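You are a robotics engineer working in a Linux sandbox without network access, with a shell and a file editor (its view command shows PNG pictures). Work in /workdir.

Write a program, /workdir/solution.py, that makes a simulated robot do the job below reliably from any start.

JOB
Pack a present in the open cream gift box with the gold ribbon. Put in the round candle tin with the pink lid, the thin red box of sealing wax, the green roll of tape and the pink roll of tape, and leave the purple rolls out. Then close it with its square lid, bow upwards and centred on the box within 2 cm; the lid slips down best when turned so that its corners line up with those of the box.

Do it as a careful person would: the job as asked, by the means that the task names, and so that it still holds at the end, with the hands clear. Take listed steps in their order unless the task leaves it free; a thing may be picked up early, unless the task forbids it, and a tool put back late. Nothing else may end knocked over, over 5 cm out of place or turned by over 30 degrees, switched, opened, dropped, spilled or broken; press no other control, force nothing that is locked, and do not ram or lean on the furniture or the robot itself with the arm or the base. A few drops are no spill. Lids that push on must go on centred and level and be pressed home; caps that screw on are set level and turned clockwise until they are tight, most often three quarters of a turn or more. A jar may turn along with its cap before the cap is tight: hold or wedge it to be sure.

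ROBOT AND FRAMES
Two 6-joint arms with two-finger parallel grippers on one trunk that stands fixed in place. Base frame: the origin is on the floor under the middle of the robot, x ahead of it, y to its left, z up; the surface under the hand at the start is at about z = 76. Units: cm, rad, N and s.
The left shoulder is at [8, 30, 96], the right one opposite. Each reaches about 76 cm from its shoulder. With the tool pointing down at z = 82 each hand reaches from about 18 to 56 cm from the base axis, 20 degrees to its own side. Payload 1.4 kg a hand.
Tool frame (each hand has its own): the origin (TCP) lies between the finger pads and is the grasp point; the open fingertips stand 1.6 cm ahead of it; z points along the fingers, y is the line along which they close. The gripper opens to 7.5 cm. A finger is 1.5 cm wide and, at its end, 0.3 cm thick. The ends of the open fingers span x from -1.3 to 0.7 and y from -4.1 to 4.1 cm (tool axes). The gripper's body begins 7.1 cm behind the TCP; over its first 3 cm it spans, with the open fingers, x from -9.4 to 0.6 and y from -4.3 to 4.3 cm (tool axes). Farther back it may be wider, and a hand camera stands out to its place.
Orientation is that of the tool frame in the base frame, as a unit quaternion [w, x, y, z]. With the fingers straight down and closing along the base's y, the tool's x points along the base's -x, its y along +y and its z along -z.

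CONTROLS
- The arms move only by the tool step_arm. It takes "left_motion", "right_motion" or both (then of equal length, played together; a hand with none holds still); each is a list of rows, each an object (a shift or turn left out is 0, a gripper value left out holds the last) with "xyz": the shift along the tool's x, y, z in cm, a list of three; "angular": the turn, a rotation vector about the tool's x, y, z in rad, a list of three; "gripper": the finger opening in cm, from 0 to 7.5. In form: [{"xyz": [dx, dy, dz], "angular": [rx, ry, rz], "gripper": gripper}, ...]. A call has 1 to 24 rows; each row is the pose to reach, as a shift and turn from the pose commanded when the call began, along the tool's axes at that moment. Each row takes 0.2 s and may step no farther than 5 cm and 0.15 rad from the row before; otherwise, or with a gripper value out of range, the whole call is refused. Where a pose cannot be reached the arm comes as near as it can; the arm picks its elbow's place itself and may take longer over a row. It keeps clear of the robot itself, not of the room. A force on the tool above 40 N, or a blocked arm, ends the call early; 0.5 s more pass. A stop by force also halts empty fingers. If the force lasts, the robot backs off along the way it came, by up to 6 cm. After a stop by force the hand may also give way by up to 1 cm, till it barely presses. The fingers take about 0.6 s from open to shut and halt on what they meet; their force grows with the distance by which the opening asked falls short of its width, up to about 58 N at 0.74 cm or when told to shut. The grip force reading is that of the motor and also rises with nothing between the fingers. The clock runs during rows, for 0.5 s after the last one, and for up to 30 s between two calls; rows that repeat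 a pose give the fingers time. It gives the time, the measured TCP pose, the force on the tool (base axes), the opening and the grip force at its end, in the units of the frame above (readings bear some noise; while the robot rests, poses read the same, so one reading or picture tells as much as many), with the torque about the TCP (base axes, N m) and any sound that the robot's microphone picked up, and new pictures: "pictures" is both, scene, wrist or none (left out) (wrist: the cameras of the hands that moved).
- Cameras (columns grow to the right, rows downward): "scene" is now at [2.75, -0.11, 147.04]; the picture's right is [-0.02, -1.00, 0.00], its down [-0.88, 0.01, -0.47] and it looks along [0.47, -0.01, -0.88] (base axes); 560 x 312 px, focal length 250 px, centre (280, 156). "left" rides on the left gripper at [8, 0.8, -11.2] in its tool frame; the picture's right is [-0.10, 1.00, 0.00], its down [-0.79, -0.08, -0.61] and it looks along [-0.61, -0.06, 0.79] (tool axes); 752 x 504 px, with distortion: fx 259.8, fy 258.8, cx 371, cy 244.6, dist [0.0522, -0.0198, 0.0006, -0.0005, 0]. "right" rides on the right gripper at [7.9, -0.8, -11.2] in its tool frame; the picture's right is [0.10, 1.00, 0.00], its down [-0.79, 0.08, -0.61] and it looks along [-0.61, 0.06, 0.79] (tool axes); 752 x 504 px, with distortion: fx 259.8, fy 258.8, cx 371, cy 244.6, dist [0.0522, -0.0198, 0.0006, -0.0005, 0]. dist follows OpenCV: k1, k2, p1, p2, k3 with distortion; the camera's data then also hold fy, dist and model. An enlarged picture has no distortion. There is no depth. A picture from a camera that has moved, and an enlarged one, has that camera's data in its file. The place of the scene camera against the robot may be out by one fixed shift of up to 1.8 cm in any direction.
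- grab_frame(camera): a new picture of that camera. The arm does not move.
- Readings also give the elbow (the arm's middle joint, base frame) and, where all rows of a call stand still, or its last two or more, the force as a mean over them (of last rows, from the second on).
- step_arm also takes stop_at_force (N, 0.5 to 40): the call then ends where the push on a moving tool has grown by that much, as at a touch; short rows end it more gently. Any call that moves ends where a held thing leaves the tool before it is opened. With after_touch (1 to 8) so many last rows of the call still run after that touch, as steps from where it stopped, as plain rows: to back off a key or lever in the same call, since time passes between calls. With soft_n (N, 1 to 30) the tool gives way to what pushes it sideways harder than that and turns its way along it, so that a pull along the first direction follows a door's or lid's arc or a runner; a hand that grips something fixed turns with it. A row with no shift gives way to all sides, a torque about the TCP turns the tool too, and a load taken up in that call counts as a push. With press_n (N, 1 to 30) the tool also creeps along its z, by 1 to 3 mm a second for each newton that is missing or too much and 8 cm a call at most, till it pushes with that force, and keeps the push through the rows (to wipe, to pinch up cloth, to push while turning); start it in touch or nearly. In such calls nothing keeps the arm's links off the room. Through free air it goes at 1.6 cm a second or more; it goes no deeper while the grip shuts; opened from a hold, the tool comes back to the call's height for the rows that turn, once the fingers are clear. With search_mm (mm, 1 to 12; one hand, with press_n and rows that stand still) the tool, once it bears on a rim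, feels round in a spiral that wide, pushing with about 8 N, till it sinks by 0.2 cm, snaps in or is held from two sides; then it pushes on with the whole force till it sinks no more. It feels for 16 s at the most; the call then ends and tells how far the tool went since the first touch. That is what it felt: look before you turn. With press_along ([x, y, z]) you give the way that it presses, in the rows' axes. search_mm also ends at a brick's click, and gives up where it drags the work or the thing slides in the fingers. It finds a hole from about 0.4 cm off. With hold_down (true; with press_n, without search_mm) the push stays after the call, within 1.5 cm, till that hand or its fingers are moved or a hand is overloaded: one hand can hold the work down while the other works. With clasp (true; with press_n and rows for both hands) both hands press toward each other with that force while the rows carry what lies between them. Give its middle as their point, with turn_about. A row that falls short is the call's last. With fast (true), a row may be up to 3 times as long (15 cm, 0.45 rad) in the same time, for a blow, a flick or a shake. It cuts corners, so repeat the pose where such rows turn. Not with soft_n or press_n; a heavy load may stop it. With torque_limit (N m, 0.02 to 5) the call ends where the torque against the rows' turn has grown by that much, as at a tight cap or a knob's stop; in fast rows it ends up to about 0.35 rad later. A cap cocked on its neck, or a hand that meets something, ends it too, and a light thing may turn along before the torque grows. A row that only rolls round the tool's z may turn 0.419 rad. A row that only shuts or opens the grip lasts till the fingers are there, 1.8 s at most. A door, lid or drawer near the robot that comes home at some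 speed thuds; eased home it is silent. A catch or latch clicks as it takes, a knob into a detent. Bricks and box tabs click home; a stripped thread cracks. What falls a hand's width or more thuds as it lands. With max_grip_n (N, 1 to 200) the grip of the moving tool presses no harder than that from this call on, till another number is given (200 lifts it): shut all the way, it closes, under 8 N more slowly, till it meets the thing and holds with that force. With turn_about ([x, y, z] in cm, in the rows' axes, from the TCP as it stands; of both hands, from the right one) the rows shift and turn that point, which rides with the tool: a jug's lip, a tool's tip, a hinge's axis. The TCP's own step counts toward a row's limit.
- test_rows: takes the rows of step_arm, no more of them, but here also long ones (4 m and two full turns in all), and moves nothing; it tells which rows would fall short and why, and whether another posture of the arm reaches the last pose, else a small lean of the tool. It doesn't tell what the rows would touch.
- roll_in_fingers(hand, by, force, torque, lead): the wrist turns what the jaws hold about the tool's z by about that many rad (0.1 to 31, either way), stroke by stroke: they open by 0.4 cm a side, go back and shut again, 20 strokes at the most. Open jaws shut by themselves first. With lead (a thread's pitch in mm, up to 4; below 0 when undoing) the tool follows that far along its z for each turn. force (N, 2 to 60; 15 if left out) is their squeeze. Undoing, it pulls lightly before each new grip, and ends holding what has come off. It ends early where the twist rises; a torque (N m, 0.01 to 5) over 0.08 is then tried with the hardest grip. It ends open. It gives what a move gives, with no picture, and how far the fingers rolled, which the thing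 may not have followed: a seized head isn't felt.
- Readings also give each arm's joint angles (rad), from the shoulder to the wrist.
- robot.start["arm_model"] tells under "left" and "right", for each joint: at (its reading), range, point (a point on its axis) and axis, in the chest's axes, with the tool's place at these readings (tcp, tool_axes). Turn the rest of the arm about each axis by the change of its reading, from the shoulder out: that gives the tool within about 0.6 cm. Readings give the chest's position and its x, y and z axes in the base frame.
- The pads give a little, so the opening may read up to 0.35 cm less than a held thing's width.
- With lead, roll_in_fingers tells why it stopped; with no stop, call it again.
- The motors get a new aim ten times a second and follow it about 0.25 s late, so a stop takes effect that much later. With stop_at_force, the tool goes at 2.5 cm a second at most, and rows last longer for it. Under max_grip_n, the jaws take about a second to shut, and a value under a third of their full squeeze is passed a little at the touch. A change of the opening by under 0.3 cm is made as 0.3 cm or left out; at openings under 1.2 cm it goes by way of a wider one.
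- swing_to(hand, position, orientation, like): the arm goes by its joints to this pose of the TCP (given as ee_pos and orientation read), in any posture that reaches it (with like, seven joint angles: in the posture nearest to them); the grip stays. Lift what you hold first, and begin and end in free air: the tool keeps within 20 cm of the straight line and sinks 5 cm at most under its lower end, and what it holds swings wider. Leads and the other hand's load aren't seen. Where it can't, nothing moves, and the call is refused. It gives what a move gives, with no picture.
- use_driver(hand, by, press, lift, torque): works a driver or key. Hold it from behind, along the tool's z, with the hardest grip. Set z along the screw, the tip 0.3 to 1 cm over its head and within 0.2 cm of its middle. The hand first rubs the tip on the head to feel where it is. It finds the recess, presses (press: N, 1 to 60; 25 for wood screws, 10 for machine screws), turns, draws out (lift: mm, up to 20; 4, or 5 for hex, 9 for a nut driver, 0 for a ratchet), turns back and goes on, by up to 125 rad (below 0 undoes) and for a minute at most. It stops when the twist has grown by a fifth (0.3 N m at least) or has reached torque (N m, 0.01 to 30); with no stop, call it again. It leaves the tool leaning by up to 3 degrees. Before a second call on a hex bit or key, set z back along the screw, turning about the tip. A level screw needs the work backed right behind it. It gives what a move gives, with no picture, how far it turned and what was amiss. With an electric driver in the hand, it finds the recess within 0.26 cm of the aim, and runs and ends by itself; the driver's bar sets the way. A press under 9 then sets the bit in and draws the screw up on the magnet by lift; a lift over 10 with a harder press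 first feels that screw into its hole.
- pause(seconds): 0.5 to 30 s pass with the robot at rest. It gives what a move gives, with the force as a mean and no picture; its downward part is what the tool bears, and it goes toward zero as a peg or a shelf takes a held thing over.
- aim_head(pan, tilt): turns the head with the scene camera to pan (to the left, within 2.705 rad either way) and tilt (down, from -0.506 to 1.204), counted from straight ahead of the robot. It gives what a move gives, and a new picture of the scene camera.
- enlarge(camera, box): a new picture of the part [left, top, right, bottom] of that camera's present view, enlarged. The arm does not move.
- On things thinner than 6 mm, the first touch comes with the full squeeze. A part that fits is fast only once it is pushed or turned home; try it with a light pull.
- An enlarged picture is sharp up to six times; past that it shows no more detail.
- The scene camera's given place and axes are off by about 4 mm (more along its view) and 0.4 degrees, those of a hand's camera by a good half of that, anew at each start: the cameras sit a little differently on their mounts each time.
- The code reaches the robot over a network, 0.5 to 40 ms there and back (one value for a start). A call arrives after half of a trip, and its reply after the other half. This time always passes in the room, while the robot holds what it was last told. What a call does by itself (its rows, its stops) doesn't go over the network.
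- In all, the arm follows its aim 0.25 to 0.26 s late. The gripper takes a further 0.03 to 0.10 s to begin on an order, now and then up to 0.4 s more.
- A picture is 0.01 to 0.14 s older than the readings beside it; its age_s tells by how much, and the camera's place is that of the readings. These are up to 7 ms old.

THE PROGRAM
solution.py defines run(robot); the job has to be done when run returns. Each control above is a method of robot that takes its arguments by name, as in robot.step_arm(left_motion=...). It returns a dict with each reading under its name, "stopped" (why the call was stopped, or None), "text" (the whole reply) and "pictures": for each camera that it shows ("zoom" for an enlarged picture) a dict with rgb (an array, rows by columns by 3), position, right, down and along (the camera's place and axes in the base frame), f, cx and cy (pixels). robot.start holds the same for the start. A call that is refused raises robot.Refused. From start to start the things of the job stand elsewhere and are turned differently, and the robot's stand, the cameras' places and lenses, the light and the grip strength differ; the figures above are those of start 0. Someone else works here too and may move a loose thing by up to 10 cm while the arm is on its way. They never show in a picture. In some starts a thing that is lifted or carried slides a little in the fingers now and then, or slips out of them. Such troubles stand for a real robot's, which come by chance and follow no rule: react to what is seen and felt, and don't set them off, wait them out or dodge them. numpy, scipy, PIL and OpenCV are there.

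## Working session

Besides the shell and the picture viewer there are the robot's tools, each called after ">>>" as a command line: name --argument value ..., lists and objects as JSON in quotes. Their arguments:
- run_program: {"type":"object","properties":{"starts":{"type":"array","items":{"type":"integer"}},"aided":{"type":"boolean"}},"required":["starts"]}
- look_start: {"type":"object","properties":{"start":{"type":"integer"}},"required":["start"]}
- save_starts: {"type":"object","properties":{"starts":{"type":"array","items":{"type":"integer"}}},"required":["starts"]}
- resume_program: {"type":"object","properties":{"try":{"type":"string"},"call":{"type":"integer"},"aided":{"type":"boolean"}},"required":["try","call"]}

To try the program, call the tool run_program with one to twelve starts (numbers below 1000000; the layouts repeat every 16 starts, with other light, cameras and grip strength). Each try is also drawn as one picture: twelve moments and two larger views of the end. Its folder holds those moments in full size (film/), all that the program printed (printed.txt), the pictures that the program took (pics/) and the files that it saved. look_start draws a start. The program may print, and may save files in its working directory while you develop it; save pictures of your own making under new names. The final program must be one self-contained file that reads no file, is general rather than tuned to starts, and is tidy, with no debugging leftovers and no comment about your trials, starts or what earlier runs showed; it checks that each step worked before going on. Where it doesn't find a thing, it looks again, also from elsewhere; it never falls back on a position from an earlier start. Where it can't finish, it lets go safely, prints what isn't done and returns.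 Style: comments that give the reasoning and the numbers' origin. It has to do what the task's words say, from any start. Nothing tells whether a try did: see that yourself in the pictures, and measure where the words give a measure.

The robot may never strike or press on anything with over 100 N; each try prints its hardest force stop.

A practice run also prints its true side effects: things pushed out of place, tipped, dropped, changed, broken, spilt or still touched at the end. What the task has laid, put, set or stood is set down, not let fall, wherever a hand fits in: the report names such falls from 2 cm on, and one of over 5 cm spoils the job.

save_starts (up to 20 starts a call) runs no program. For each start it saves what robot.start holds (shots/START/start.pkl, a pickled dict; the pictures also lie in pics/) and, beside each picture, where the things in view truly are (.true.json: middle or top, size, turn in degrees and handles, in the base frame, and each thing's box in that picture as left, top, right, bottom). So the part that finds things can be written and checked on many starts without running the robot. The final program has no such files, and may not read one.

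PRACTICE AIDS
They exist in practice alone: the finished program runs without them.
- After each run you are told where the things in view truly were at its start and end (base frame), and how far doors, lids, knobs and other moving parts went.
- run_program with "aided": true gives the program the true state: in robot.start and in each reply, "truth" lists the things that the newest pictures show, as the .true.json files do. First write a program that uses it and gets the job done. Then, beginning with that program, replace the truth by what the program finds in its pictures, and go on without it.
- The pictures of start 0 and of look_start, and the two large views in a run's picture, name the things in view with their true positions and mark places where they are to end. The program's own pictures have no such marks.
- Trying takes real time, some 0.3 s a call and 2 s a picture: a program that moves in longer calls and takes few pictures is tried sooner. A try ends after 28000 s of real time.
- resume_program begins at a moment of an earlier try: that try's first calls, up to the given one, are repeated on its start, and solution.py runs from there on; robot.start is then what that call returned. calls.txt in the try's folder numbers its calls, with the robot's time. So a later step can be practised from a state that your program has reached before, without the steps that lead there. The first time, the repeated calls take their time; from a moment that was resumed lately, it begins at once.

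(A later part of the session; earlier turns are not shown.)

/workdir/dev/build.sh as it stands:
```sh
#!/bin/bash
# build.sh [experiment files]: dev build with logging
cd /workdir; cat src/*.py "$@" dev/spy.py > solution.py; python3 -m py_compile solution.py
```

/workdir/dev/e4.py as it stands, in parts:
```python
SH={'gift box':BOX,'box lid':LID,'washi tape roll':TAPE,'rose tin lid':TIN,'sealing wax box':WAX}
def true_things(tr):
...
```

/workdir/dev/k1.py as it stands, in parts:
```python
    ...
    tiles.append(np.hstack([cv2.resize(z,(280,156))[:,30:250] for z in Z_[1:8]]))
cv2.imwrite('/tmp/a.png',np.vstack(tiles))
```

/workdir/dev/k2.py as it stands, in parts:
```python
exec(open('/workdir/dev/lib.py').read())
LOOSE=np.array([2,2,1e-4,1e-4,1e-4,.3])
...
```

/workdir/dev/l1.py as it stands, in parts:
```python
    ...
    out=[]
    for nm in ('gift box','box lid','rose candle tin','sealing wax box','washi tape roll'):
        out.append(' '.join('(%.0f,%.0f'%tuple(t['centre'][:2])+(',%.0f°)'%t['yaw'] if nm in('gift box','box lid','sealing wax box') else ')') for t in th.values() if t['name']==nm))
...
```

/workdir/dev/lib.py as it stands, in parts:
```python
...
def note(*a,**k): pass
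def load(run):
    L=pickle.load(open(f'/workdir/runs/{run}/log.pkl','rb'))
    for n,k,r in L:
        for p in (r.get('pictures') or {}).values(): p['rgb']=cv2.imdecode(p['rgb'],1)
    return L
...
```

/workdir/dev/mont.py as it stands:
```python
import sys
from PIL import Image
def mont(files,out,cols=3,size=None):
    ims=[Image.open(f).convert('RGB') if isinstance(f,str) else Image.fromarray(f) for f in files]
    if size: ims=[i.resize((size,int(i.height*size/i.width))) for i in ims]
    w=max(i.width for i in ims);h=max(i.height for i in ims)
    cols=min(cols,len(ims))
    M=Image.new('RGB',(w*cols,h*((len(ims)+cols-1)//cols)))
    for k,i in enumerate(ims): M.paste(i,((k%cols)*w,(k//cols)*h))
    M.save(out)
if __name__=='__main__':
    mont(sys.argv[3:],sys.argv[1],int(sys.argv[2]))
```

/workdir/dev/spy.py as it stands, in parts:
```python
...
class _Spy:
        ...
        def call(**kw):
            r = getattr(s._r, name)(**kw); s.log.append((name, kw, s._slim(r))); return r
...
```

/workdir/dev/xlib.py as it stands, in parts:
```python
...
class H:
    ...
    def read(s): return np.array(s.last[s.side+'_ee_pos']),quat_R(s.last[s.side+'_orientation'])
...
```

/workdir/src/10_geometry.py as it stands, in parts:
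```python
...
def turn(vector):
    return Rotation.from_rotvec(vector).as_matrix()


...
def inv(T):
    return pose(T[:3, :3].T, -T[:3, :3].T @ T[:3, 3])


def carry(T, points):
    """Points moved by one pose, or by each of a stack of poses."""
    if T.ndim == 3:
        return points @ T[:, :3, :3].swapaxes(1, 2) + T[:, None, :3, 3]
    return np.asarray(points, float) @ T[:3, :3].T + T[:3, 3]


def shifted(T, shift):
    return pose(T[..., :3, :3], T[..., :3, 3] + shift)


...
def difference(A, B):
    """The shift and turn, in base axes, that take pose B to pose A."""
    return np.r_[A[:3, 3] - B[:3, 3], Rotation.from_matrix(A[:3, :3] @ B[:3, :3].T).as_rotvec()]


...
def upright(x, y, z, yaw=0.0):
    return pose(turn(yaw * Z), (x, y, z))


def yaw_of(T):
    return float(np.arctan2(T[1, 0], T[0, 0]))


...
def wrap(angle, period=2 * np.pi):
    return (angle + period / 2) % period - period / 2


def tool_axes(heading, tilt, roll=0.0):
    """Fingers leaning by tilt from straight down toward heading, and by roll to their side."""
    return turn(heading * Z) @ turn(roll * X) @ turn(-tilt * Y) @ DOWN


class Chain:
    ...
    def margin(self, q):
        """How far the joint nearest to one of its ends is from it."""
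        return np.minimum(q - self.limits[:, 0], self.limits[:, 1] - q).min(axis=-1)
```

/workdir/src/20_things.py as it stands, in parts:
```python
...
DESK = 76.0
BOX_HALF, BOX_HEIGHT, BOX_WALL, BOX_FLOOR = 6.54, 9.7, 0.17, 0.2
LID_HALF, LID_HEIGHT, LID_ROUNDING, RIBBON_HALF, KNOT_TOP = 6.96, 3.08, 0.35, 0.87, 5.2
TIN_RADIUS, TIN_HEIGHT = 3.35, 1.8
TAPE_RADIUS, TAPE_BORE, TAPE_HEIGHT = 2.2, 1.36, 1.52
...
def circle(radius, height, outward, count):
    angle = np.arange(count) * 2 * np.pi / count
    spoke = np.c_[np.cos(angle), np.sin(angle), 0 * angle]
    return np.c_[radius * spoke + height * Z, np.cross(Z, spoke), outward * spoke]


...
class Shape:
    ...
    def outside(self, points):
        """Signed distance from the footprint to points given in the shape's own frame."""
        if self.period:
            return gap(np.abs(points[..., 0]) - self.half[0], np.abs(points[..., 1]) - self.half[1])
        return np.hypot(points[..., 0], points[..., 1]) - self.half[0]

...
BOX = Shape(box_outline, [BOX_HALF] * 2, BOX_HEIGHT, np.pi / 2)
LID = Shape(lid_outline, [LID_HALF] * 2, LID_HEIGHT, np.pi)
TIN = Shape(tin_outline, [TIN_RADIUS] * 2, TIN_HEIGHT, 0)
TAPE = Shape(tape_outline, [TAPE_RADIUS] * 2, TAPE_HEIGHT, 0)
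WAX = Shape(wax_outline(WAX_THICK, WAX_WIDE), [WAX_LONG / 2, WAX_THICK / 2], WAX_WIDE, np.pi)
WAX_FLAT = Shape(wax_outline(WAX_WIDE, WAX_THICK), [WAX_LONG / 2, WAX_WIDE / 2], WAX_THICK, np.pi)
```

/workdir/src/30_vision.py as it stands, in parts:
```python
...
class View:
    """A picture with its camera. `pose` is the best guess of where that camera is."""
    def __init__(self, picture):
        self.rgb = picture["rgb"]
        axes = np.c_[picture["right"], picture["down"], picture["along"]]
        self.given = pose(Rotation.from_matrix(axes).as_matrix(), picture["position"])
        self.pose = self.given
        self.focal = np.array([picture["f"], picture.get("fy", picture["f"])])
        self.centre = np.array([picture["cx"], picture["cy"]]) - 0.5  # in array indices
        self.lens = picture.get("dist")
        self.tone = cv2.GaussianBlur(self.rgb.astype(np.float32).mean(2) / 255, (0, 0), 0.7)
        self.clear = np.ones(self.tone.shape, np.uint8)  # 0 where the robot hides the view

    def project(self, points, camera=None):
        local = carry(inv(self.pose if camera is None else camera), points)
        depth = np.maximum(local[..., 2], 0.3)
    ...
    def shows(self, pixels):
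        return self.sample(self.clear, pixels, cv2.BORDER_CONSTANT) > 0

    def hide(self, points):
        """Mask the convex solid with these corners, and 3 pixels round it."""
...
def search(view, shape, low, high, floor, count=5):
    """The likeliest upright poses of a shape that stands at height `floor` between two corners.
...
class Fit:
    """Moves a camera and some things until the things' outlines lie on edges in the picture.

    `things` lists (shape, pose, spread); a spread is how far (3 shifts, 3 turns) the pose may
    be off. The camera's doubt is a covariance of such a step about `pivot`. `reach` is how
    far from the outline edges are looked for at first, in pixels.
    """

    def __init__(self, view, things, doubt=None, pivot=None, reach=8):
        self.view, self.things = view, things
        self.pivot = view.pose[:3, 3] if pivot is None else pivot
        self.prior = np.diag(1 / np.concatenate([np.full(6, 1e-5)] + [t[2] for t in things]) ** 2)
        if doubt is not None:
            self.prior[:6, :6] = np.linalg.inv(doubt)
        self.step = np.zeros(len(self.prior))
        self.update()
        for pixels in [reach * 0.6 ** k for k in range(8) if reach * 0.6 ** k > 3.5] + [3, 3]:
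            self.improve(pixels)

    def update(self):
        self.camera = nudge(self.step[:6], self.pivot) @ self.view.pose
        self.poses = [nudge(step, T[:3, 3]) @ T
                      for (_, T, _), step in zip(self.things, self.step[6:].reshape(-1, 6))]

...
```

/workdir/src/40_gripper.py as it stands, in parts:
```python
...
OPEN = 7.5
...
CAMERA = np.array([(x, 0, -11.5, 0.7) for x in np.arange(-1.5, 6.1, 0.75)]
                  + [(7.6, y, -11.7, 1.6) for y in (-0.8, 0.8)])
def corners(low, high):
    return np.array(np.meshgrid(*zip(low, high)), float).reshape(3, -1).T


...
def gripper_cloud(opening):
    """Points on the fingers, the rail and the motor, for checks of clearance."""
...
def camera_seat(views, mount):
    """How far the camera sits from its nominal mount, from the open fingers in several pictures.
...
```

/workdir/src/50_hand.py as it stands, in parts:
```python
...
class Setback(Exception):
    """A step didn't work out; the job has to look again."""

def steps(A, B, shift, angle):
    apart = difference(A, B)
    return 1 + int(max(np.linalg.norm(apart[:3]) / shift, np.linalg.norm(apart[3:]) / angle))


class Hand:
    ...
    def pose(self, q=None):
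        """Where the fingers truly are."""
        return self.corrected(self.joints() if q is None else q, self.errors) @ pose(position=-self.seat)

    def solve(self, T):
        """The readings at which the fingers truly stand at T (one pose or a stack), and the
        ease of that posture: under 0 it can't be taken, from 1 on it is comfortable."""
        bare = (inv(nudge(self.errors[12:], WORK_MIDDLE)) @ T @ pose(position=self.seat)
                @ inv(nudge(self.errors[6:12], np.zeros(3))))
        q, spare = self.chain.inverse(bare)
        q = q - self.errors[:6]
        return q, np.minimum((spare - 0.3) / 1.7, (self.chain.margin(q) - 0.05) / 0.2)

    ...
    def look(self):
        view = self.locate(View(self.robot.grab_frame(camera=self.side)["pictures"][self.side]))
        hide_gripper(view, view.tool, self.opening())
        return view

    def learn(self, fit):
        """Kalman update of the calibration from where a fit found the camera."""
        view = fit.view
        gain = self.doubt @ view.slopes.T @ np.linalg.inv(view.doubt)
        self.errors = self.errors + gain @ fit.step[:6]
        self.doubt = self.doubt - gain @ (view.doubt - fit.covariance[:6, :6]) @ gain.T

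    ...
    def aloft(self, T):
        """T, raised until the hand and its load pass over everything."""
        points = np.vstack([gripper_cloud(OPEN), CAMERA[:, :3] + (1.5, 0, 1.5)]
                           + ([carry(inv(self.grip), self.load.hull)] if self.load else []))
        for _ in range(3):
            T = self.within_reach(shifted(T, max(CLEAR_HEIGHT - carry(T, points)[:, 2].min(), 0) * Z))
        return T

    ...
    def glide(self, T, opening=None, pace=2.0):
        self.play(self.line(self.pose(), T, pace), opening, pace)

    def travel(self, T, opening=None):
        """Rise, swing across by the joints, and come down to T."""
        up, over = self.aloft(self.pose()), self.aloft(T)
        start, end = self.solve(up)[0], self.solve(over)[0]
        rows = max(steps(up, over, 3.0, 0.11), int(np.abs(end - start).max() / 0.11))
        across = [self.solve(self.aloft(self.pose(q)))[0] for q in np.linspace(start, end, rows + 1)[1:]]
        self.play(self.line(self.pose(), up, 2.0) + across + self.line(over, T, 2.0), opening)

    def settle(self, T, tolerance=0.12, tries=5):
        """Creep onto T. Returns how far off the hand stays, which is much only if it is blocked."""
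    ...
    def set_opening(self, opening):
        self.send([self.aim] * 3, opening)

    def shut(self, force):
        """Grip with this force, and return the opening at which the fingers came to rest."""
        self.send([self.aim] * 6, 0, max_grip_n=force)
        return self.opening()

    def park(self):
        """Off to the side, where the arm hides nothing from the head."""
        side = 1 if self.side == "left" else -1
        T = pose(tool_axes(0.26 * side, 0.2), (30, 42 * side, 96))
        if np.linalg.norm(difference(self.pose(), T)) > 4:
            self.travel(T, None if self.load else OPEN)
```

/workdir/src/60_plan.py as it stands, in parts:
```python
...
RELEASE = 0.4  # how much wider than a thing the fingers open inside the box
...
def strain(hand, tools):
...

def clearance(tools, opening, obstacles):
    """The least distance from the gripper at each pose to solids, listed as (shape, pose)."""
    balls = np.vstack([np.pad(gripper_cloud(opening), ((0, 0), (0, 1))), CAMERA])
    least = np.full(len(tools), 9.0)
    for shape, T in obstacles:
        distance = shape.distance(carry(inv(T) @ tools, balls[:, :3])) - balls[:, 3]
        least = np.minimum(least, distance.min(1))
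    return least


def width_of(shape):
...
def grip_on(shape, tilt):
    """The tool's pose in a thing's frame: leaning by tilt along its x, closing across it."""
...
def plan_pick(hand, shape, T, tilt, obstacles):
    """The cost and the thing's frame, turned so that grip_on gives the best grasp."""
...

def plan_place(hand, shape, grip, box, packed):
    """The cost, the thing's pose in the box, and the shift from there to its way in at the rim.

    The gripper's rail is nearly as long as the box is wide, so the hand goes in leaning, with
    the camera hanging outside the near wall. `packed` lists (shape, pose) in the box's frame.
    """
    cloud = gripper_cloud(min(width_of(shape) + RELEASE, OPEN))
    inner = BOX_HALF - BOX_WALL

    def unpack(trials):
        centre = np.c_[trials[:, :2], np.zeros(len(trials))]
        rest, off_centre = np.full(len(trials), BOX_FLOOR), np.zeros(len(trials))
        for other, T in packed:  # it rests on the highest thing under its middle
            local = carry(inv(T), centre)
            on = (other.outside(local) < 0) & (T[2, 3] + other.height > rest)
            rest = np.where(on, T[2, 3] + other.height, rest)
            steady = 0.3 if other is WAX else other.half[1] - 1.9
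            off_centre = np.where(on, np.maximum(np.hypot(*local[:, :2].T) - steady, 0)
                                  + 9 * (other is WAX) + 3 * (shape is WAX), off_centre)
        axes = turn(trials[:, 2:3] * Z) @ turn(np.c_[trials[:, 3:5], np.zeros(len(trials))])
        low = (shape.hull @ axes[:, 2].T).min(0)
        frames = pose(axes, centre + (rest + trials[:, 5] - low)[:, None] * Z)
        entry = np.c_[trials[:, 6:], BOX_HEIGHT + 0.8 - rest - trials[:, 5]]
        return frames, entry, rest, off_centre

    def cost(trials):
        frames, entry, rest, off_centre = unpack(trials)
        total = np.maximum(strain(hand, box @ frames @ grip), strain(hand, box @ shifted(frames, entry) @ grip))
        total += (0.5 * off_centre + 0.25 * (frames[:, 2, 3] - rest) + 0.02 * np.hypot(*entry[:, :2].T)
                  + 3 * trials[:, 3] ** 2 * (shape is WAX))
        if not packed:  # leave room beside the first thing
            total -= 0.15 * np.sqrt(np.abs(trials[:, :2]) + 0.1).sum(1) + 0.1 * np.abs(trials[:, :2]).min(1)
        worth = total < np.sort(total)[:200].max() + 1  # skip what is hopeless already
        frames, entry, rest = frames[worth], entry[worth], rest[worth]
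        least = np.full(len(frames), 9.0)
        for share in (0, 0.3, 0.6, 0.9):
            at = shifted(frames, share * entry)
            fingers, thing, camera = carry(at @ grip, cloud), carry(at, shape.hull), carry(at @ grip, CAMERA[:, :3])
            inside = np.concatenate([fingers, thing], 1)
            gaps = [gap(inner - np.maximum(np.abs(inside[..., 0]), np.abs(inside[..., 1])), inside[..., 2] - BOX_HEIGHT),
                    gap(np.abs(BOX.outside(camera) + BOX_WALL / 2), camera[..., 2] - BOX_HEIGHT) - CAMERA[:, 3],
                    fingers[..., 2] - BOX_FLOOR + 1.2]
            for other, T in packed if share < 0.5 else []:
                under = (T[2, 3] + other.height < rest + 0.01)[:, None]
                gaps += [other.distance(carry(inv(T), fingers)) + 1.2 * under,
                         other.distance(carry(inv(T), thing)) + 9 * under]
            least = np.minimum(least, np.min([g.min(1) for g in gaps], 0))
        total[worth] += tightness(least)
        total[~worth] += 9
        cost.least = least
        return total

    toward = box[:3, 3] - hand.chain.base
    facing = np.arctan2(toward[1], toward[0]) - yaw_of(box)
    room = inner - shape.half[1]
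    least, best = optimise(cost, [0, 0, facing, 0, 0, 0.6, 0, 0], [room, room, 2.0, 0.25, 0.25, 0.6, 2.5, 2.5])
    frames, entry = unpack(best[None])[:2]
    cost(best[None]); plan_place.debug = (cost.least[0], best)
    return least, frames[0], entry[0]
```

```bash
cd /workdir && python3 - <<'E'
p='src/50_hand.py'; s=open(p).read()
s=s.replace("        return q, np.minimum((spare - 0.3) / 1.7, (self.chain.margin(q) - 0.05) / 0.2)",
"""        # Near full stretch the arm follows badly, and so does a wrist bent by over 1.2 rad.
        return q, np.minimum.reduce([(spare - 0.8) / 2.2, (1.2 - q[..., 3]) / 0.15,
                                     (self.chain.margin(q) - 0.1) / 0.2])""")
open(p,'w').write(s)
p='src/30_vision.py'; s=open(p).read()
s=s.replace('''    be off. The camera's doubt is a covariance of such a step about `pivot`. `reach` is how
    far from the outline edges are looked for at first, in pixels.
    """

    def __init__(self, view, things, doubt=None, pivot=None, reach=8):
        self.view, self.things = view, things
        self.pivot = view.pose[:3, 3] if pivot is None else pivot
''','''    be off. The camera's `doubt` is the covariance of such a step about the view's pivot, and
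    `camera` a pose to start from. `reach` is how far, in cm, edges are looked for at first.
    """

    def __init__(self, view, things, doubt=None, camera=None, reach=0.5):
        self.view, self.things, self.pivot = view, things, view.pivot
''')
s=s.replace('''        self.step = np.zeros(len(self.prior))
        self.update()
''','''        self.step = np.zeros(len(self.prior))
        if camera is not None:
            self.step[:6] = difference(camera @ inv(view.pose) @ pose(position=self.pivot),
                                       pose(position=self.pivot))
        self.update()
        reach *= view.focal[0] / np.linalg.norm(things[0][1][:3, 3] - view.pose[:3, 3])
''')
s=s.replace('''        self.pose = self.given
''','''        self.pose, self.pivot = self.given, self.given[:3, 3]
''')
open(p,'w').write(s)
p='src/60_plan.py'; s=open(p).read()
s=s.replace("        cost.least = least\n","").replace("    cost(best[None]); plan_place.debug = (cost.least[0], best)\n","")
s=s.replace('''    balls = np.vstack([np.pad(gripper_cloud(opening), ((0, 0), (0, 1))), CAMERA])
''','''    sight = np.linspace(0, CAMERA[-1, :3], 12)  # the camera has to see between the fingers
    balls = np.vstack([np.pad(np.vstack([gripper_cloud(opening), sight]), ((0, 0), (0, 1))), CAMERA])
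''')
open(p,'w').write(s)
E
cat > src/70_world.py <<'E'


# ---------------------------------------------------------------------------
# Telling the things apart, and finding them with the head's camera.
# ---------------------------------------------------------------------------

ON_DESK = np.array([1.0, 1.0, 0.1, 0.003, 0.003, 0.2])  # how far a search's result may be off
WORK_AREA = np.array([[14.0, -54.0], [74.0, 46.0]])  # all that the hands can reach


def tint(view, T, points):
    """The logarithms of red / green and blue / green at points of a thing; NaN if hidden."""
    colour = view.colour(carry(T, points))
    return np.full(2, np.nan) if colour is None else np.log((colour[[0, 2]] + 5.0) / (colour[1] + 5.0))


def tape_colour(view, shape, T):
    """Judged on the shaded side wall where it shows, since the top is often burnt out to white.

    Red and blue add up to about -0.2 on the green roll and +0.2 on the pink one; blue alone is
    under -0.05 on both, and over 0.2 on a purple one.
    """
    eye = carry(inv(T), view.pose[:3, 3])
    ring = circle(1, 0, 1, 40)[:, :3]
    if np.hypot(*eye[:2]) > 0.35 * eye[2] + TAPE_RADIUS:
        facing = ring[ring @ eye > 0.6 * np.hypot(*eye[:2])] * TAPE_RADIUS
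        points = np.vstack([facing + height * Z for height in (0.6, 0.8, 1.0)])
    else:
        points = ring * (TAPE_RADIUS + TAPE_BORE) / 2 + TAPE_HEIGHT * Z
    red, blue = tint(view, T, points)
    return "purple" if blue > 0.08 else "green" if red + blue < -0.03 else "pink" if red > 0 else None


def tin_colour(view, shape, T):
    red, blue = tint(view, T, circle(2.1, TIN_HEIGHT, 1, 24)[:, :3])
    return "pink" if 0.02 < red < 0.7 and red + blue > -0.05 and blue < 0.1 else None


def wax_colour(view, shape, T):
    red = tint(view, T, np.array([(x, y * shape.half[1], shape.height)
                                  for x in np.linspace(-4.5, 4.5, 12) for y in (-0.4, 0.4)]))[0]
    return "red" if red > 0.65 else None


def ribbon_colour(view, shape, T):
    blue = tint(view, T, np.array([(0, y, LID_HEIGHT) for y in (-6, -5, -4, -3, 3, 4, 5, 6)]))[1]
    return "gold" if blue < -0.3 else None


class Thing:
    def __init__(self, name, shapes, colour=None, judge=None):
        self.name, self.shapes, self.colour, self.judge = name, shapes, colour, judge
        self.shape, self.pose = shapes[0], None  # pose is None while it isn't on the desk, or not found

    def sightings(self, view, low, high, count=3, support=0.65):
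        """Fits of this thing on the desk between two corners, the best first."""
        fits = [Fit(view, [(shape, T, ON_DESK)])
                for shape in self.shapes for T in search(view, shape, low, high, DESK, count)]
        for f in fits: note('    sight', self.name, f.poses[0][:3,3], float(np.degrees(yaw_of(f.poses[0]))), f.support, f.shown, self.judge and self.judge(view, f.things[0][0], f.poses[0]))
        fits = [fit for fit in fits if fit.support[0] > support and fit.shown[0] > 0.35
                and (not self.judge or self.judge(view, fit.things[0][0], fit.poses[0]) == self.colour)]
        return sorted(fits, key=lambda fit: -fit.support[0] * fit.shown[0] ** 0.2)

    def near(self, view, middle, radius):
        fits = self.sightings(view, middle[:2] - radius, middle[:2] + radius, 2 if radius < 5 else 4)
        return fits[0] if fits else None

    def aligned(self, T):
        """Of the poses that look the same as T, the one turned most like the last known."""
        if self.pose is None:
            return T
        apart = yaw_of(self.pose) - yaw_of(T)
        return T @ upright(0, 0, 0, apart - (wrap(apart, self.shape.period) if self.shape.period else 0))

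    def take(self, fit):
        """Adopt a sighting. Returns how far the thing's farthest part is from where it was thought."""
        self.shape, before = fit.things[0][0], self.pose
        self.pose = self.aligned(fit.poses[0])
        if before is None:
            return np.inf
        apart = difference(self.pose, before)
        return np.hypot(*apart[:2]) + abs(apart[5]) * self.shape.half.max()

    def hull(self):
        return carry(self.pose, self.shape.hull)


class Head:
    def __init__(self, robot):
        self.robot, self.whole = robot, None
        self.rise = 0.0  # how much higher the camera is than it is said to be

    def view(self, picture):
        view = View(picture)
        view.pose = shifted(view.given, self.rise * Z)
        return view

    def aim(self, pan, tilt):
        self.whole = self.view(self.robot.aim_head(pan=pan, tilt=tilt)["pictures"]["scene"])

    def zoom(self, points, margin=1.6):
        """A new picture that just holds these points, enlarged six times at the most."""
        pixels, full = self.whole.project(points), np.array(self.whole.tone.shape[::-1])
        low, high = pixels.min(0), pixels.max(0)
        size = full * np.clip(margin * ((high - low) / full).max(), 1 / 6, 1)
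        corner = np.clip((low + high - size) / 2, 0, full - size)
        box = np.round(np.r_[corner, corner + size]).astype(int).tolist()
        return self.view(self.robot.enlarge(camera="scene", box=box)["pictures"]["zoom"])

    def find(self, things):
        """Search the whole work area, and check each find in a close-up. Returns the fits."""
        wide = self.zoom(corners((*WORK_AREA[0] + 8, DESK), (*WORK_AREA[1] - 4, DESK)), 1.0)
        fits = {}
        for thing in things:
            for rough in thing.sightings(wide, *WORK_AREA, count=5, support=0.5)[:3]:
                shape, T, _ = rough.things[0]
                fit = thing.near(self.zoom(carry(T, shape.hull)), T[:3, 3], 2)
                if fit and fit.support[0] > 0.75:
                    fits[thing] = fit
                    break
        return fits

    def learn_height(self, fits):
        """The camera's given height may be out by 2 cm; the sizes of large things tell by how much."""
        doubt = np.diag([1e-8, 1e-8, 2.0, 1e-10, 1e-10, 1e-10])
        level = ON_DESK * [1, 1, 1e-3, 1, 1, 1]
        heights = [Fit(fit.view, [(fit.things[0][0], fit.poses[0], level)], doubt).camera[2, 3]
                   - fit.view.given[2, 3] for fit in fits]
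        note('rise', heights)
        self.rise = float(np.mean(heights))
E
cat > src/80_job.py <<'E'


# ---------------------------------------------------------------------------
# The job.
# ---------------------------------------------------------------------------

HEAD_AIMS = [(-0.05, 1.0), (0.3, 1.1), (-0.4, 0.9)]
# Calibration views: (of the hand's own side's landmark or of the box, cm short of it, turn of
# the heading, tilt, roll, height). They differ in every joint, so that each offset shows.
CALIBRATION_LOOKS = [(False, 9, 0.0, 0.3, 0.0, 93), (False, 10, 0.8, 0.3, 0.0, 92), (True, 10, -0.7, 0.3, 0.0, 91),
                     (True, 12, 0.0, 0.65, 0.0, 91), (False, 11, -0.4, 0.4, 0.3, 93)]
LANDMARK = np.array([0.15, 0.15, 1e-3, 1e-3, 1e-3, 0.01])  # how well the head's camera places a thing
IN_FINGERS = np.array([0.6, 0.08, 0.6, 0.04, 0.2, 0.04])  # how a held thing may shift, in tool axes
TILTS = np.radians([10, 20, 30, 40, 50])
GRIP_N = 20  # the things weigh under 1 N; card and the tin's lid shouldn't be crushed


class Job:
    def __init__(self, robot):
        self.head = Head(robot)
        self.hands = [Hand(robot, "left"), Hand(robot, "right")]
        self.box = Thing("gift box", [BOX])
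        self.lid = Thing("lid", [LID], "gold", ribbon_colour)
        self.presents = [Thing("candle tin", [TIN], "pink", tin_colour),
                         Thing("sealing wax", [WAX, WAX_FLAT], "red", wax_colour),
                         Thing("green tape", [TAPE], "green", tape_colour),
                         Thing("pink tape", [TAPE], "pink", tape_colour)]
        self.things = [self.box, self.lid, *self.presents]
        self.packed = {}  # present: its pose in the box's frame

    def on_desk(self, *but):
        return [thing for thing in self.things if thing.pose is not None and thing not in but]

    def obstacles(self, *but):
        return [(thing.shape, thing.pose) for thing in self.on_desk(*but)]

    def clear_for(self, hand=None):
        for other in self.hands:
            if other is not hand:
                other.park()

    def survey(self):
        """Find, with the arms out of the way, all that isn't packed."""
        self.clear_for()
        missing, fits = [thing for thing in self.things if thing not in self.packed], {}
        for aim in HEAD_AIMS:
            self.head.aim(*aim)
            fits.update(self.head.find([thing for thing in missing if thing not in fits]))
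            if len(fits) == len(missing):
                break
        if not self.head.rise and self.box in fits:
            self.head.learn_height([fits[thing] for thing in (self.box, self.lid) if thing in fits])
            for thing, fit in fits.items():
                fit.view.pose = shifted(fit.view.given, self.head.rise * Z)
                fits[thing] = Fit(fit.view, [(fit.things[0][0], fit.poses[0], ON_DESK)], reach=1.0)
        for thing in missing:
            if thing in fits:
                thing.take(fits[thing])
                thing.pose = upright(*thing.pose[:2, 3], DESK, yaw_of(thing.pose))
                note('survey', thing.name, thing.pose[:2, 3], float(np.degrees(yaw_of(thing.pose))), fits[thing].support)
            elif thing is not self.box:
                thing.pose = None

    def calibrate(self, hand):
        """Learn where the hand truly is from its camera's views of the box and the lid."""
        self.clear_for(hand)
        views, learnt = [], 0
        for own_side, short, swing, tilt, roll, height in CALIBRATION_LOOKS:
            anchor = self.lid if own_side and hand.side == "right" and self.lid.pose is not None else self.box
            toward = anchor.pose[:3, 3] - hand.chain.base
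            axes = tool_axes(np.arctan2(toward[1], toward[0]) + swing, tilt, roll)
            ahead = np.cross(axes[:, 1], Z)
            hand.travel(hand.aloft(pose(axes, (*(anchor.pose[:3, 3] - short * ahead)[:2], height))), OPEN)
            view = hand.look()
            views.append(view)
            T = anchor.pose
            for rough in search(view, anchor.shape, T[:2, 3] - 4, T[:2, 3] + 4, DESK, 2):
                alone = Fit(view, [(anchor.shape, anchor.aligned(rough), ON_DESK)], view.doubt, reach=1.5)
                fit = Fit(view, [(anchor.shape, T, LANDMARK)] + [(*o, LANDMARK) for o in self.obstacles(anchor)],
                          view.doubt, T @ inv(alone.poses[0]) @ alone.camera, reach=0.8)
                # A moved anchor would be at odds with the other things, or with what is known already.
                surprise = fit.step[:6] @ np.linalg.solve(view.doubt, fit.step[:6])
                others = fit.support[1:][fit.shown[1:] > 0.6]
                note('cal', fit.step[:3], np.degrees(fit.step[3:6]), float(surprise), fit.support, fit.shown)
                if fit.support[0] > 0.75 and surprise < 40 and (len(others) < 2 or others.max() > 0.6):
                    hand.learn(fit)
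                    learnt += 1
                    break
        hand.seat = camera_seat(views, hand.mount)
        note('seat', hand.seat, hand.errors * 100, calib=(hand.side, hand.errors, hand.seat))
        if learnt < 3:
            raise Setback(f"the {hand.side} hand's camera didn't find the box where it was")

    def spot(self, view, thing, reach=12):
        """Find a thing anew in a hand's picture. Returns how far it is from where it was thought."""
        fit = thing.near(view, thing.pose[:3, 3], 1.5) or thing.near(view, thing.pose[:3, 3], reach)
        if not fit:
            raise Setback(f"the {thing.name} isn't where it was")
        before = thing.pose
        moved = thing.take(fit)
        note('  spot', thing.name, thing.pose[:3, 3], (thing.pose - before)[:3, 3], float(moved), fit.support, fit.shown, fit=(fit.things[0][0].height, fit.poses[0], view.pose))
        return moved

    def check_hold(self, hand):
        """Look how the load sits in the fingers now. Returns the picture with the load masked."""
        if hand.opening() < width_of(hand.load) - 0.9:
            raise Setback("it slipped out of the fingers")
        view = hand.look()
        camera, view.pose = view.pose, inv(view.tool) @ view.pose
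        fit = max((Fit(view, [(hand.load, inv(hand.grip), IN_FINGERS)], reach=reach) for reach in (0.4, 1.5)),
                  key=lambda fit: fit.support[0])
        note('  hold', fit.step[6:9], np.degrees(fit.step[9:]), fit.support, fit.shown, hand.opening(), fit=(hand.load.height, fit.poses[0], view.pose))
        if fit.support[0] > 0.6:
            hand.grip = inv(fit.poses[0])
        view.hide(carry(inv(hand.grip), hand.load.hull))
        view.pose = camera
        return view

    def pick(self, hand, thing, tilt):
        self.clear_for(hand)
        shape, grip = thing.shape, grip_on(thing.shape, tilt)
        opening = min(width_of(shape) + 2.2, OPEN)
        cost, frame = plan_pick(hand, shape, thing.pose, tilt, self.obstacles(thing))
        own = inv(thing.pose) @ frame @ grip
        # Come down in stages and look again at each, since the thing may be moved meanwhile.
        hand.travel(shifted(thing.pose @ own, 7 * Z), opening)
        for rise in (2.6, 0):
            if self.spot(hand.look(), thing) > 2 or thing.shape is not shape:
                raise Moved(f"the {thing.name} was moved")
            if not rise:
                hand.settle(shifted(thing.pose @ own, 2.6 * Z))
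            hand.glide(shifted(thing.pose @ own, rise * Z), pace=0.8)
            miss = hand.settle(shifted(thing.pose @ own, rise * Z), 0.15 if not rise else 0.3)
        if miss[2] > 0.5 or self.spot(hand.look(), thing, 3) > 0.7:
            raise Setback(f"the fingers didn't come down round the {thing.name}")
        held = hand.shut(GRIP_N)
        note('shut', thing.name, held, hand.reply[hand.side + '_finger_force'])
        if abs(held - width_of(shape) + 0.2) > 0.6:
            raise Setback(f"the fingers missed the {thing.name}")
        hand.load, hand.grip = shape, inv(thing.pose) @ hand.pose()
        # The fingers have centred it between them.
        hand.grip = pose(grip[:3, :3], hand.grip[:3, 3] * [1, 0, 1])
        thing.pose = None
        hand.glide(shifted(hand.pose(), 3 * Z), pace=1.0)
        self.check_hold(hand)

    def put_in(self, hand, thing):
        for attempt in range(4):
            planned = hand.grip
            cost, frame, entry = plan_place(hand, hand.load, planned, self.box.pose, self.contents())
            note('plan', float(cost), frame[:3, 3], entry)

            def tool(share):
                return self.box.pose @ shifted(frame, share * entry) @ hand.grip
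            # Look at the box from a little back and above, where the load hides less of it.
            hand.travel(shifted(tool(1), 2 * Z + 4 * np.cross(Z, tool(1)[:3, 1])))
            if self.spot(self.check_hold(hand), self.box) > 2:
                continue
            hand.glide(tool(1))
            hand.settle(tool(1), 0.25)
            if self.spot(self.check_hold(hand), self.box) > 1:
                continue
            slide = difference(hand.grip, planned)
            if np.linalg.norm(slide * [1, 1, 1, 6, 6, 6]) < 0.6:
                break
        else:
            raise Setback("the box or the load keeps moving")
        for share in (1, 0.6, 0.3, 0):
            hand.glide(tool(share), pace=0.8)
            miss = hand.settle(tool(share), 0.2)
            if np.linalg.norm(miss) > 0.9:
                note('BLOCKED', miss)
                break
        note('release', (inv(self.box.pose) @ hand.pose() @ inv(hand.grip))[:3, 3], hand.opening())
        hand.look()
        lying = inv(self.box.pose) @ hand.pose() @ inv(hand.grip)
        hand.set_opening(min(width_of(hand.load) + RELEASE, OPEN))
        self.packed[thing] = upright(*lying[:2, 3], rest_height(lying[None, :3, 3], self.contents())[0], yaw_of(lying))
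        hand.load = None
        for share in (0.3, 0.6, 1):
            hand.glide(tool(share), pace=1.0)
        hand.look()

    def contents(self):
        return [(thing.shape, T) for thing, T in self.packed.items()]

    def pack(self, thing):
        plans = []
        for hand in self.hands:
            for tilt in TILTS:
                cost = plan_pick(hand, thing.shape, thing.pose, tilt, self.obstacles(thing))[0]
                if cost < 1.5:
                    cost += plan_place(hand, thing.shape, grip_on(thing.shape, tilt), self.box.pose, self.contents())[0]
                    plans.append((cost, tilt, hand))
        cost, tilt, hand = min(plans, key=lambda plan: plan[0])
        note('PACK', thing.name, hand.side, float(np.degrees(tilt)), float(cost))
        self.pick(hand, thing, tilt)
        self.put_in(hand, thing)

    def lid_seat(self, hand, grip):
        """The cost of setting the lid on with this grip, and its seat in the box's frame."""
        seats = pose(turn(np.arange(4)[:, None] * np.pi / 2 * Z), (BOX_HEIGHT - LID_DEPTH) * Z)
        tools = self.box.pose @ seats @ grip
        cost = np.maximum(strain(hand, tools), strain(hand, shifted(tools, (LID_DEPTH + 1) * Z)))
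        cost += 0.05 * hand.solve(tools)[0][:, 5] ** 2
        return cost.min(), seats[cost.argmin()]

    def close(self):
        cost, tilt, hand = min(((plan_pick(hand, LID, self.lid.pose, tilt, self.obstacles(self.lid))[0]
                                 + self.lid_seat(hand, grip_on(LID, tilt))[0] + 0.1 * tilt, tilt, hand)
                                for hand in self.hands for tilt in TILTS), key=lambda plan: plan[0])
        note('CLOSE', hand.side, float(np.degrees(tilt)), float(cost))
        self.clear_for(hand)
        seat = self.lid_seat(hand, grip_on(LID, tilt))[1]
        over = self.box.pose @ shifted(seat, (LID_DEPTH + 1) * Z) @ grip_on(LID, tilt)
        hand.travel(shifted(over, 3 * np.cross(Z, over[:3, 1])), OPEN)
        self.spot(hand.look(), self.box)
        self.pick(hand, self.lid, tilt)

        def tool(rise):
            return self.box.pose @ shifted(seat, rise * Z) @ hand.grip
        hand.travel(tool(LID_DEPTH + 1))
        self.check_hold(hand)
        hand.glide(tool(LID_DEPTH + 0.5))
        hand.settle(tool(LID_DEPTH + 0.5), 0.08)
        self.head.zoom(self.box.hull())
        note(truth='hover')
        for rise in (LID_DEPTH - 0.5, 1.2, 0.1):
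            hand.glide(tool(rise), pace=0.5)
            miss = hand.settle(tool(rise), 0.15, 3)
            self.check_hold(hand)
            self.head.zoom(self.box.hull())
        hand.set_opening(4)
        hand.load = None
        hand.glide(shifted(hand.pose(), 4 * Z))


def run(robot):
    job = Job(robot)
    job.survey()
    for hand in job.hands[::-1]:
        job.calibrate(hand)
    for thing in job.presents:
        job.pack(thing)
    job.close()
    job.clear_for()
E
python3 - <<'E'
p='/workdir/src/60_plan.py'; s=open(p).read()
s=s.replace('''def plan_place(''','''def rest_height(centres, packed):
    """For places in the box, the height of the highest thing under them."""
    return np.max([np.full(len(centres), BOX_FLOOR)]
                  + [(shape.outside(carry(inv(T), centres)) < 0) * (T[2, 3] + shape.height) for shape, T in packed], 0)


def plan_place(''')
a=s.index("        rest, off_centre = np.full("); b=s.index("        axes = turn(trials[:, 2:3]")
s=s[:a]+'''        rest, off_centre = rest_height(centre, packed), np.zeros(len(trials))
        for other, T in packed:  # only the tapes are stacked, and only on the round things' middles
            on = np.isclose(rest, T[2, 3] + other.height)
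            apart = np.hypot(*(centre - T[:3, 3])[:, :2].T)
            off_centre += on * (np.maximum(apart - other.half[1] + 1.9, 0) + 9 * (other is WAX) + 3 * (shape is WAX))
'''+s[b:]
open(p,'w').write(s)
p='/workdir/src/20_things.py'; s=open(p).read()
s=s.replace("TIN_RADIUS, TIN_HEIGHT =","LID_DEPTH = 2.85  # how far the lid slips down over the box\nTIN_RADIUS, TIN_HEIGHT =")
open(p,'w').write(s)
p='/workdir/src/50_hand.py'; s=open(p).read()
s=s.replace('''

def steps(''','''

class Moved(Setback):
    """A thing was seen in a new place; the job has to plan again."""


def steps(''')
open(p,'w').write(s)
E
dev/build.sh
```

```text
(no output)
```

>>> run_program --starts '[0]' --aided true

```text
start 0: the program crashed; ended at 15 s after 34 calls; force stops 0; side effects: none; picture: runs/010_start0/film.png
truly, at the start (base frame, cm): rose candle tin middle [55.0, 18.0, 76.8], turned -90.0 degrees; gift box middle [48.4, 0.8, 80.8], turned -90.0 degrees; sealing wax box middle [38.1, 16.7, 78.3], turned 61.0 degrees; washi tape roll middle [34.9, 1.8, 76.7], turned 8.0 degrees; washi tape roll middle [35.5, -7.0, 76.7], turned -22.0 degrees; box lid middle [42.1, -20.1, 78.6], turned -159.0 degrees; polishing block middle [50.0, 40.0, 78.6], turned -90.0 degrees; rose tin lid middle [55.0, 18.0, 77.4], turned -90.0 degrees; eraser middle [58.5, 32.5, 76.6], turned -20.0 degrees; sticker pack middle [59.6, -20.5, 81.7], turned -90.0 degrees; card drawer middle [48.0, 28.3, 65.9], slid to 0.0 (shut 0.0, open 30.0); polish tin lid middle [50.0, 49.5, 78.3], turned -90.0 degrees; tape drawer middle [48.0, -26.0, 65.9], slid to 0.0 (shut 0.0, open 30.0); beeswax polish tin middle [50.0, 49.5, 77.3], turned -90.0 degrees; sticker pack middle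 [62.4, -20.0, 81.9], turned -90.0 degrees; kraft card middle [60.0, -42.0, 76.0], turned -93.0 degrees
truly, at the end (base frame, cm): rose candle tin middle [55.0, 18.0, 76.8], turned -90.0 degrees; gift box middle [48.4, 0.8, 80.8], turned -90.0 degrees; sealing wax box middle [38.1, 16.7, 78.3], turned 61.0 degrees; washi tape roll middle [34.9, 1.8, 76.7], turned 8.0 degrees; washi tape roll middle [35.5, -7.0, 76.7], turned -22.0 degrees; box lid middle [42.1, -20.1, 78.6], turned -159.0 degrees; polishing block middle [50.0, 40.0, 78.6], turned -90.0 degrees; polish tin lid middle [50.0, 49.5, 78.3], turned -90.0 degrees; beeswax polish tin middle [50.0, 49.5, 77.3], turned -90.0 degrees; duster middle [53.5, 62.5, 80.6], turned 0.0 degrees; eraser middle [58.5, 32.5, 76.6], turned -20.0 degrees; kraft card middle [60.0, -42.0, 76.0], turned -93.0 degrees; wooden rubber stamp middle [59.0, -55.0, 79.9], turned -90.0 degrees; card drawer middle [48.0, 28.3, 65.9], slid to 0.0 (shut 0.0, open 30.0); tape drawer middle [48.0, -26.0, 65.9], slid to 0.0 (shut 0.0, open 30.0); sticker pack middle [59.6, -20.5, 81.7], turned -90.0 degrees
truly, parts that move: card drawer slides from 0 (shut) to 300 (open) mm: 0 at the start, 0 to 0 on the way, 0 at the end; tape drawer slides from 0 (shut) to 300 (open) mm: 0 at the start, 0 to 0 on the way, 0 at the end
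Traceback (most recent call last):
  File "solution.py", line 1280, in run
    _run(_SPY[0])
    ~~~~^^^^^^^^^
  File "solution.py", line 1251, in run
    job.calibrate(hand)
    ~~~~~~~~~~~~~^^^^^^
  File "solution.py", line 1079, in calibrate
    toward = anchor.pose[:3, 3] - hand.chain.base
             ~~~~~~~~~~~^^^^^^^
TypeError: 'NoneType' object is not subscriptable
```

```bash
cd /workdir && head -30 runs/010_start0/notes.txt; cat > dev/pics.py <<'E'
"""pics.py run call [call...] -> /tmp/a.png"""
exec(open('/workdir/dev/lib.py').read())
L=[e for e in load(sys.argv[1]) if e[0]!='note']
ims=[]
for a in sys.argv[2:]:
    for i in ([int(a)] if '-' not in a else range(int(a.split('-')[0]),min(len(L),int(a.split('-')[1])+1))):
        for p in (L[i][2].get('pictures') or {}).values():
            im=p['rgb'][...,::-1].copy(); im=cv2.resize(im,(560,int(560*im.shape[0]/im.shape[1]))); im=np.pad(im,((0,376-im.shape[0]),(0,0),(0,0)))
            cv2.putText(im,str(i),(5,25),0,.9,(0,255,255),2); ims.append(im)
c=min(3,len(ims))
while len(ims)%c: ims.append(ims[0]*0)
cv2.imwrite('/tmp/a.png',np.vstack([np.hstack(ims[i:i+c]) for i in range(0,len(ims),c)]))
E
python3 dev/pics.py 010_start0 3-5
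```

```text
[4]     sight gift box [49.9   2.48 76.11] 0.53 [0.98] [1.] None
[4]     sight gift box [ 66.96 -17.47  76.  ] -2.64 [0.53] [0.79] None
[4]     sight gift box [ 68.58 -18.64  76.  ] 76.94 [0.44] [0.74] None
[4]     sight gift box [ 69.21 -22.11  76.01] 70.89 [0.48] [0.72] None
[4]     sight gift box [74.46  0.66 76.01] 0.29 [0.44] [0.62] None
[5]     sight gift box [49.89  2.37 76.05] -0. [0.6] [1.] None
[5]     sight gift box [51.06  4.05 76.  ] 23.69 [0.14] [1.] None
[6]     sight gift box [ 66.96 -17.8   76.01] 0.06 [0.39] [1.] None
[6]     sight gift box [ 68.58 -20.16  76.01] 62.14 [0.28] [1.] None
[6]     sight lid [ 43.51 -18.71  76.08] 20.96 [1.] [1.] gold
[6]     sight lid [ 43.51 -18.74  76.08] 110.73 [0.81] [1.] gold
[6]     sight lid [64.28 46.01 76.  ] 3.58 [0.37] [0.89] None
[6]     sight lid [50.31  2.36 76.01] 88.85 [0.49] [1.] gold
[6]     sight lid [64.28 46.01 76.  ] 93.53 [0.38] [0.89] None
[7]     sight lid [ 43.44 -18.59  76.08] 20.92 [0.61] [1.] gold
[7]     sight lid [ 43.53 -18.89  76.  ] 110.75 [0.46] [1.] gold
[8]     sight lid [ 43.44 -18.59  76.08] 20.91 [0.61] [1.] gold
[8]     sight lid [ 43.53 -18.89  76.  ] 110.75 [0.46] [1.] gold
[8]     sight candle tin [56.84 20.05 76.  ] 0. [0.94] [1.] pink
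[8]     sight candle tin [45.58 -1.36 76.  ] -0. [0.71] [1.] pink
[8]     sight candle tin [45.57  6.52 76.  ] 0. [0.6] [1.] pink
[8]     sight candle tin [ 46.27 -12.78  76.  ] 0. [0.56] [1.] pink
[8]     sight candle tin [ 13.41 -42.    76.  ] -0. [1.] [0.29] pink
[9]     sight candle tin [56.88 20.04 76.01] 0. [0.83] [1.] pink
[9]     sight sealing wax [39.48 18.64 76.01] 151.33 [1.] [1.] red
[9]     sight sealing wax [72.82 -1.21 76.  ] 90.13 [0.88] [1.] None
[9]     sight sealing wax [ 74.68 -36.44  76.  ] 89.94 [0.67] [0.91] None
[9]     sight sealing wax [ 62.8 -11.1  76. ] 1.26 [0.77] [1.] None
[9]     sight sealing wax [ 68.88 -11.01  76.  ] 0.59 [0.79] [1.] None
[9]     sight sealing wax [59.83 43.54 76.01] 94.05 [0.84] [1.] None
```

View /tmp/a.png

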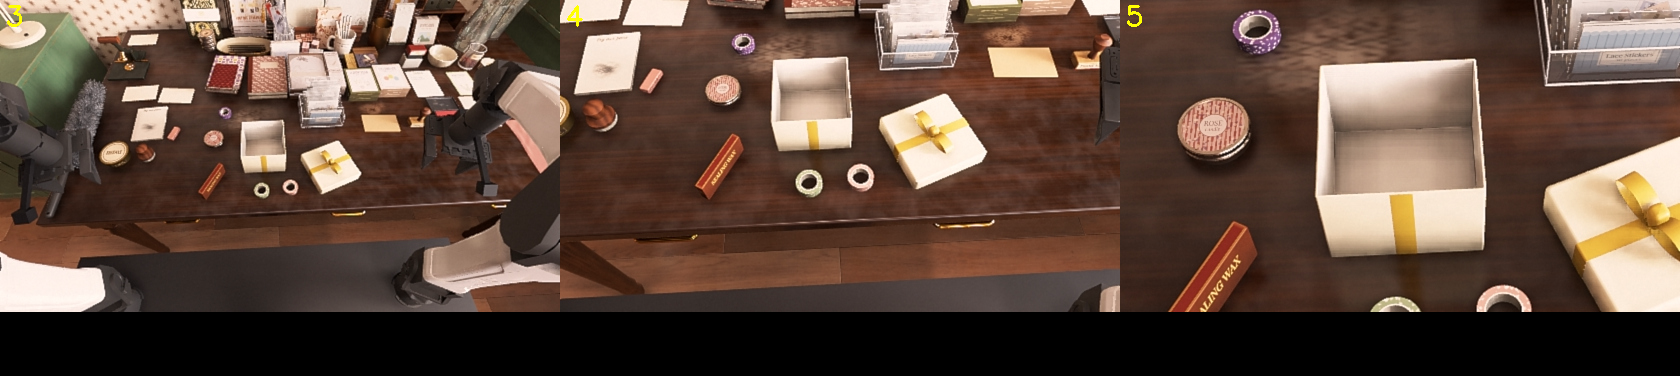

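```bash
cd /workdir && python3 - <<'E'
p='src/70_world.py'; s=open(p).read()
a=s.index("    def learn_height(")
s=s[:a].rstrip()+"\n"
s=s.replace('''ON_DESK = np.array([1.0, 1.0, 0.1, 0.003, 0.003, 0.2])  # how far a search's result may be off
''','')
s=s.replace("Fit(view, [(shape, T, ON_DESK)])","Fit(view, [(shape, T, view.on_desk)])")
s=s.replace("self.rise = 0.0  #","self.rise = None  #")
s=s.replace('''        view.pose = shifted(view.given, self.rise * Z)
''','''        if self.rise is None:
            view.on_desk = view.on_desk + (0, 0, 1.2, 0.005, 0.005, 0)
        else:
            view.pose = shifted(view.given, self.rise * Z)
''')
s=s.replace('''                    break
        return fits
''','''                    break
        # The camera's given height may be out by 2 cm; the large things' sizes tell by how much.
        heights = [fit.poses[0][2, 3] for fit in fits.values() if fit.things[0][0] in (BOX, LID)]
        if self.rise is None and heights:
            note('rise', heights)
            self.rise = DESK - np.mean(heights)
            fits = {thing: thing.near(self.view(fit.view.picture), fit.poses[0][:3, 3], 2)
                    for thing, fit in fits.items()}
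        return {thing: fit for thing, fit in fits.items() if fit}
''')
s=s.replace("        for f in fits: note('    sight'","        for f in fits: note('    ~sight'")
open(p,'w').write(s)
p='src/30_vision.py'; s=open(p).read()
s=s.replace('''        self.rgb = picture["rgb"]
''','''        self.picture, self.rgb = picture, picture["rgb"]
''')
s=s.replace('''hides the view
''','''hides the view
        # How far a thing found on the desk may be from where the search put it.
        self.on_desk = np.array([1.0, 1.0, 0.15, 0.004, 0.004, 0.2])
''')
open(p,'w').write(s)
p='src/80_job.py'; s=open(p).read()
a=s.index("        if not self.head.rise and"); b=s.index("        for thing in missing:\n            if thing in fits")
s=s[:a]+s[b:]
s=s.replace("ON_DESK","view.on_desk")
open(p,'w').write(s)
E
dev/build.sh; cat > dev/n.sh <<'E'
#!/bin/bash
# n.sh run [pattern]: notes without the ~ lines
grep -v '~' /workdir/runs/$1/notes.txt | grep -E "${2:-.}" | sed -E 's/ +/ /g; s/\[ /[/g; s/ \]/]/g' | cut -c1-170
E
chmod +x dev/n.sh
```

```text
(no output)
```

>>> run_program --starts '[0]' --aided true

```text
start 0: the program crashed; ended at 92 s after 80 calls; force stops 0; side effects: none; picture: runs/011_start0/film.png
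truly, at the start (base frame, cm): rose candle tin middle [55.0, 18.0, 76.8], turned -90.0 degrees; gift box middle [48.4, 0.8, 80.8], turned -90.0 degrees; sealing wax box middle [38.1, 16.7, 78.3], turned 61.0 degrees; washi tape roll middle [34.9, 1.8, 76.7], turned 8.0 degrees; washi tape roll middle [35.5, -7.0, 76.7], turned -22.0 degrees; box lid middle [42.1, -20.1, 78.6], turned -159.0 degrees; polishing block middle [50.0, 40.0, 78.6], turned -90.0 degrees; rose tin lid middle [55.0, 18.0, 77.4], turned -90.0 degrees; eraser middle [58.5, 32.5, 76.6], turned -20.0 degrees; sticker pack middle [59.6, -20.5, 81.7], turned -90.0 degrees; card drawer middle [48.0, 28.3, 65.9], slid to 0.0 (shut 0.0, open 30.0); polish tin lid middle [50.0, 49.5, 78.3], turned -90.0 degrees; tape drawer middle [48.0, -26.0, 65.9], slid to 0.0 (shut 0.0, open 30.0); beeswax polish tin middle [50.0, 49.5, 77.3], turned -90.0 degrees; sticker pack middle [62.4, -20.0, 81.9], turned -90.0 degrees; kraft card middle [60.0, -42.0, 76.0], turned -93.0 degrees
truly, at the end (base frame, cm): gift box middle [48.4, 0.8, 80.8], turned -90.0 degrees; sealing wax box middle [38.1, 16.7, 78.3], turned 61.0 degrees; washi tape roll middle [34.9, 1.8, 76.7], turned 8.0 degrees; washi tape roll middle [35.5, -7.0, 76.7], turned -22.0 degrees; box lid middle [42.1, -20.1, 78.6], turned -159.0 degrees; card drawer middle [48.0, 28.3, 65.9], slid to 0.0 (shut 0.0, open 30.0); rose tin lid middle [50.3, -1.2, 77.8], turned -145.0 degrees; polishing block middle [50.0, 40.0, 78.6], turned -90.0 degrees; eraser middle [58.5, 32.5, 76.6], turned -20.0 degrees; washi tape roll middle [67.0, 15.0, 76.7], turned -90.0 degrees; polish tin lid middle [50.0, 49.5, 78.3], turned -90.0 degrees; wooden rubber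 stamp middle [59.0, -55.0, 79.9], turned -90.0 degrees; tester pad middle [63.8, 42.0, 76.3], turned -86.0 degrees; kraft card middle [60.0, -42.0, 76.0], turned -93.0 degrees; tape drawer middle [48.0, -26.0, 65.9], slid to 0.0 (shut 0.0, open 30.0); sticker pack middle [59.6, -20.5, 81.7], turned -90.0 degrees
truly, parts that move: card drawer slides from 0 (shut) to 300 (open) mm: 0 at the start, 0 to 0 on the way, 0 at the end; tape drawer slides from 0 (shut) to 300 (open) mm: 0 at the start, 0 to 0 on the way, 0 at the end; bow notebook cover turns from 0 (shut) to 180 (open) degrees: -0 at the start, -0 to -0 on the way, -0 at the end
Traceback (most recent call last):
  File "solution.py", line 1277, in run
    _run(_SPY[0])
    ~~~~^^^^^^^^^
  File "solution.py", line 1250, in run
    job.pack(thing)
    ~~~~~~~~^^^^^^^
  File "solution.py", line 1203, in pack
    self.pick(hand, thing, tilt)
    ~~~~~~~~~^^^^^^^^^^^^^^^^^^^
  File "solution.py", line 1140, in pick
    if miss[2] > 0.5 or self.spot(hand.look(), thing, 3) > 0.7:
                        ~~~~~~~~~^^^^^^^^^^^^^^^^^^^^^^^
  File "solution.py", line 1104, in spot
    raise Setback(f"the {thing.name} isn't where it was")
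<run_path>.Setback: the sealing wax isn't where it was
```

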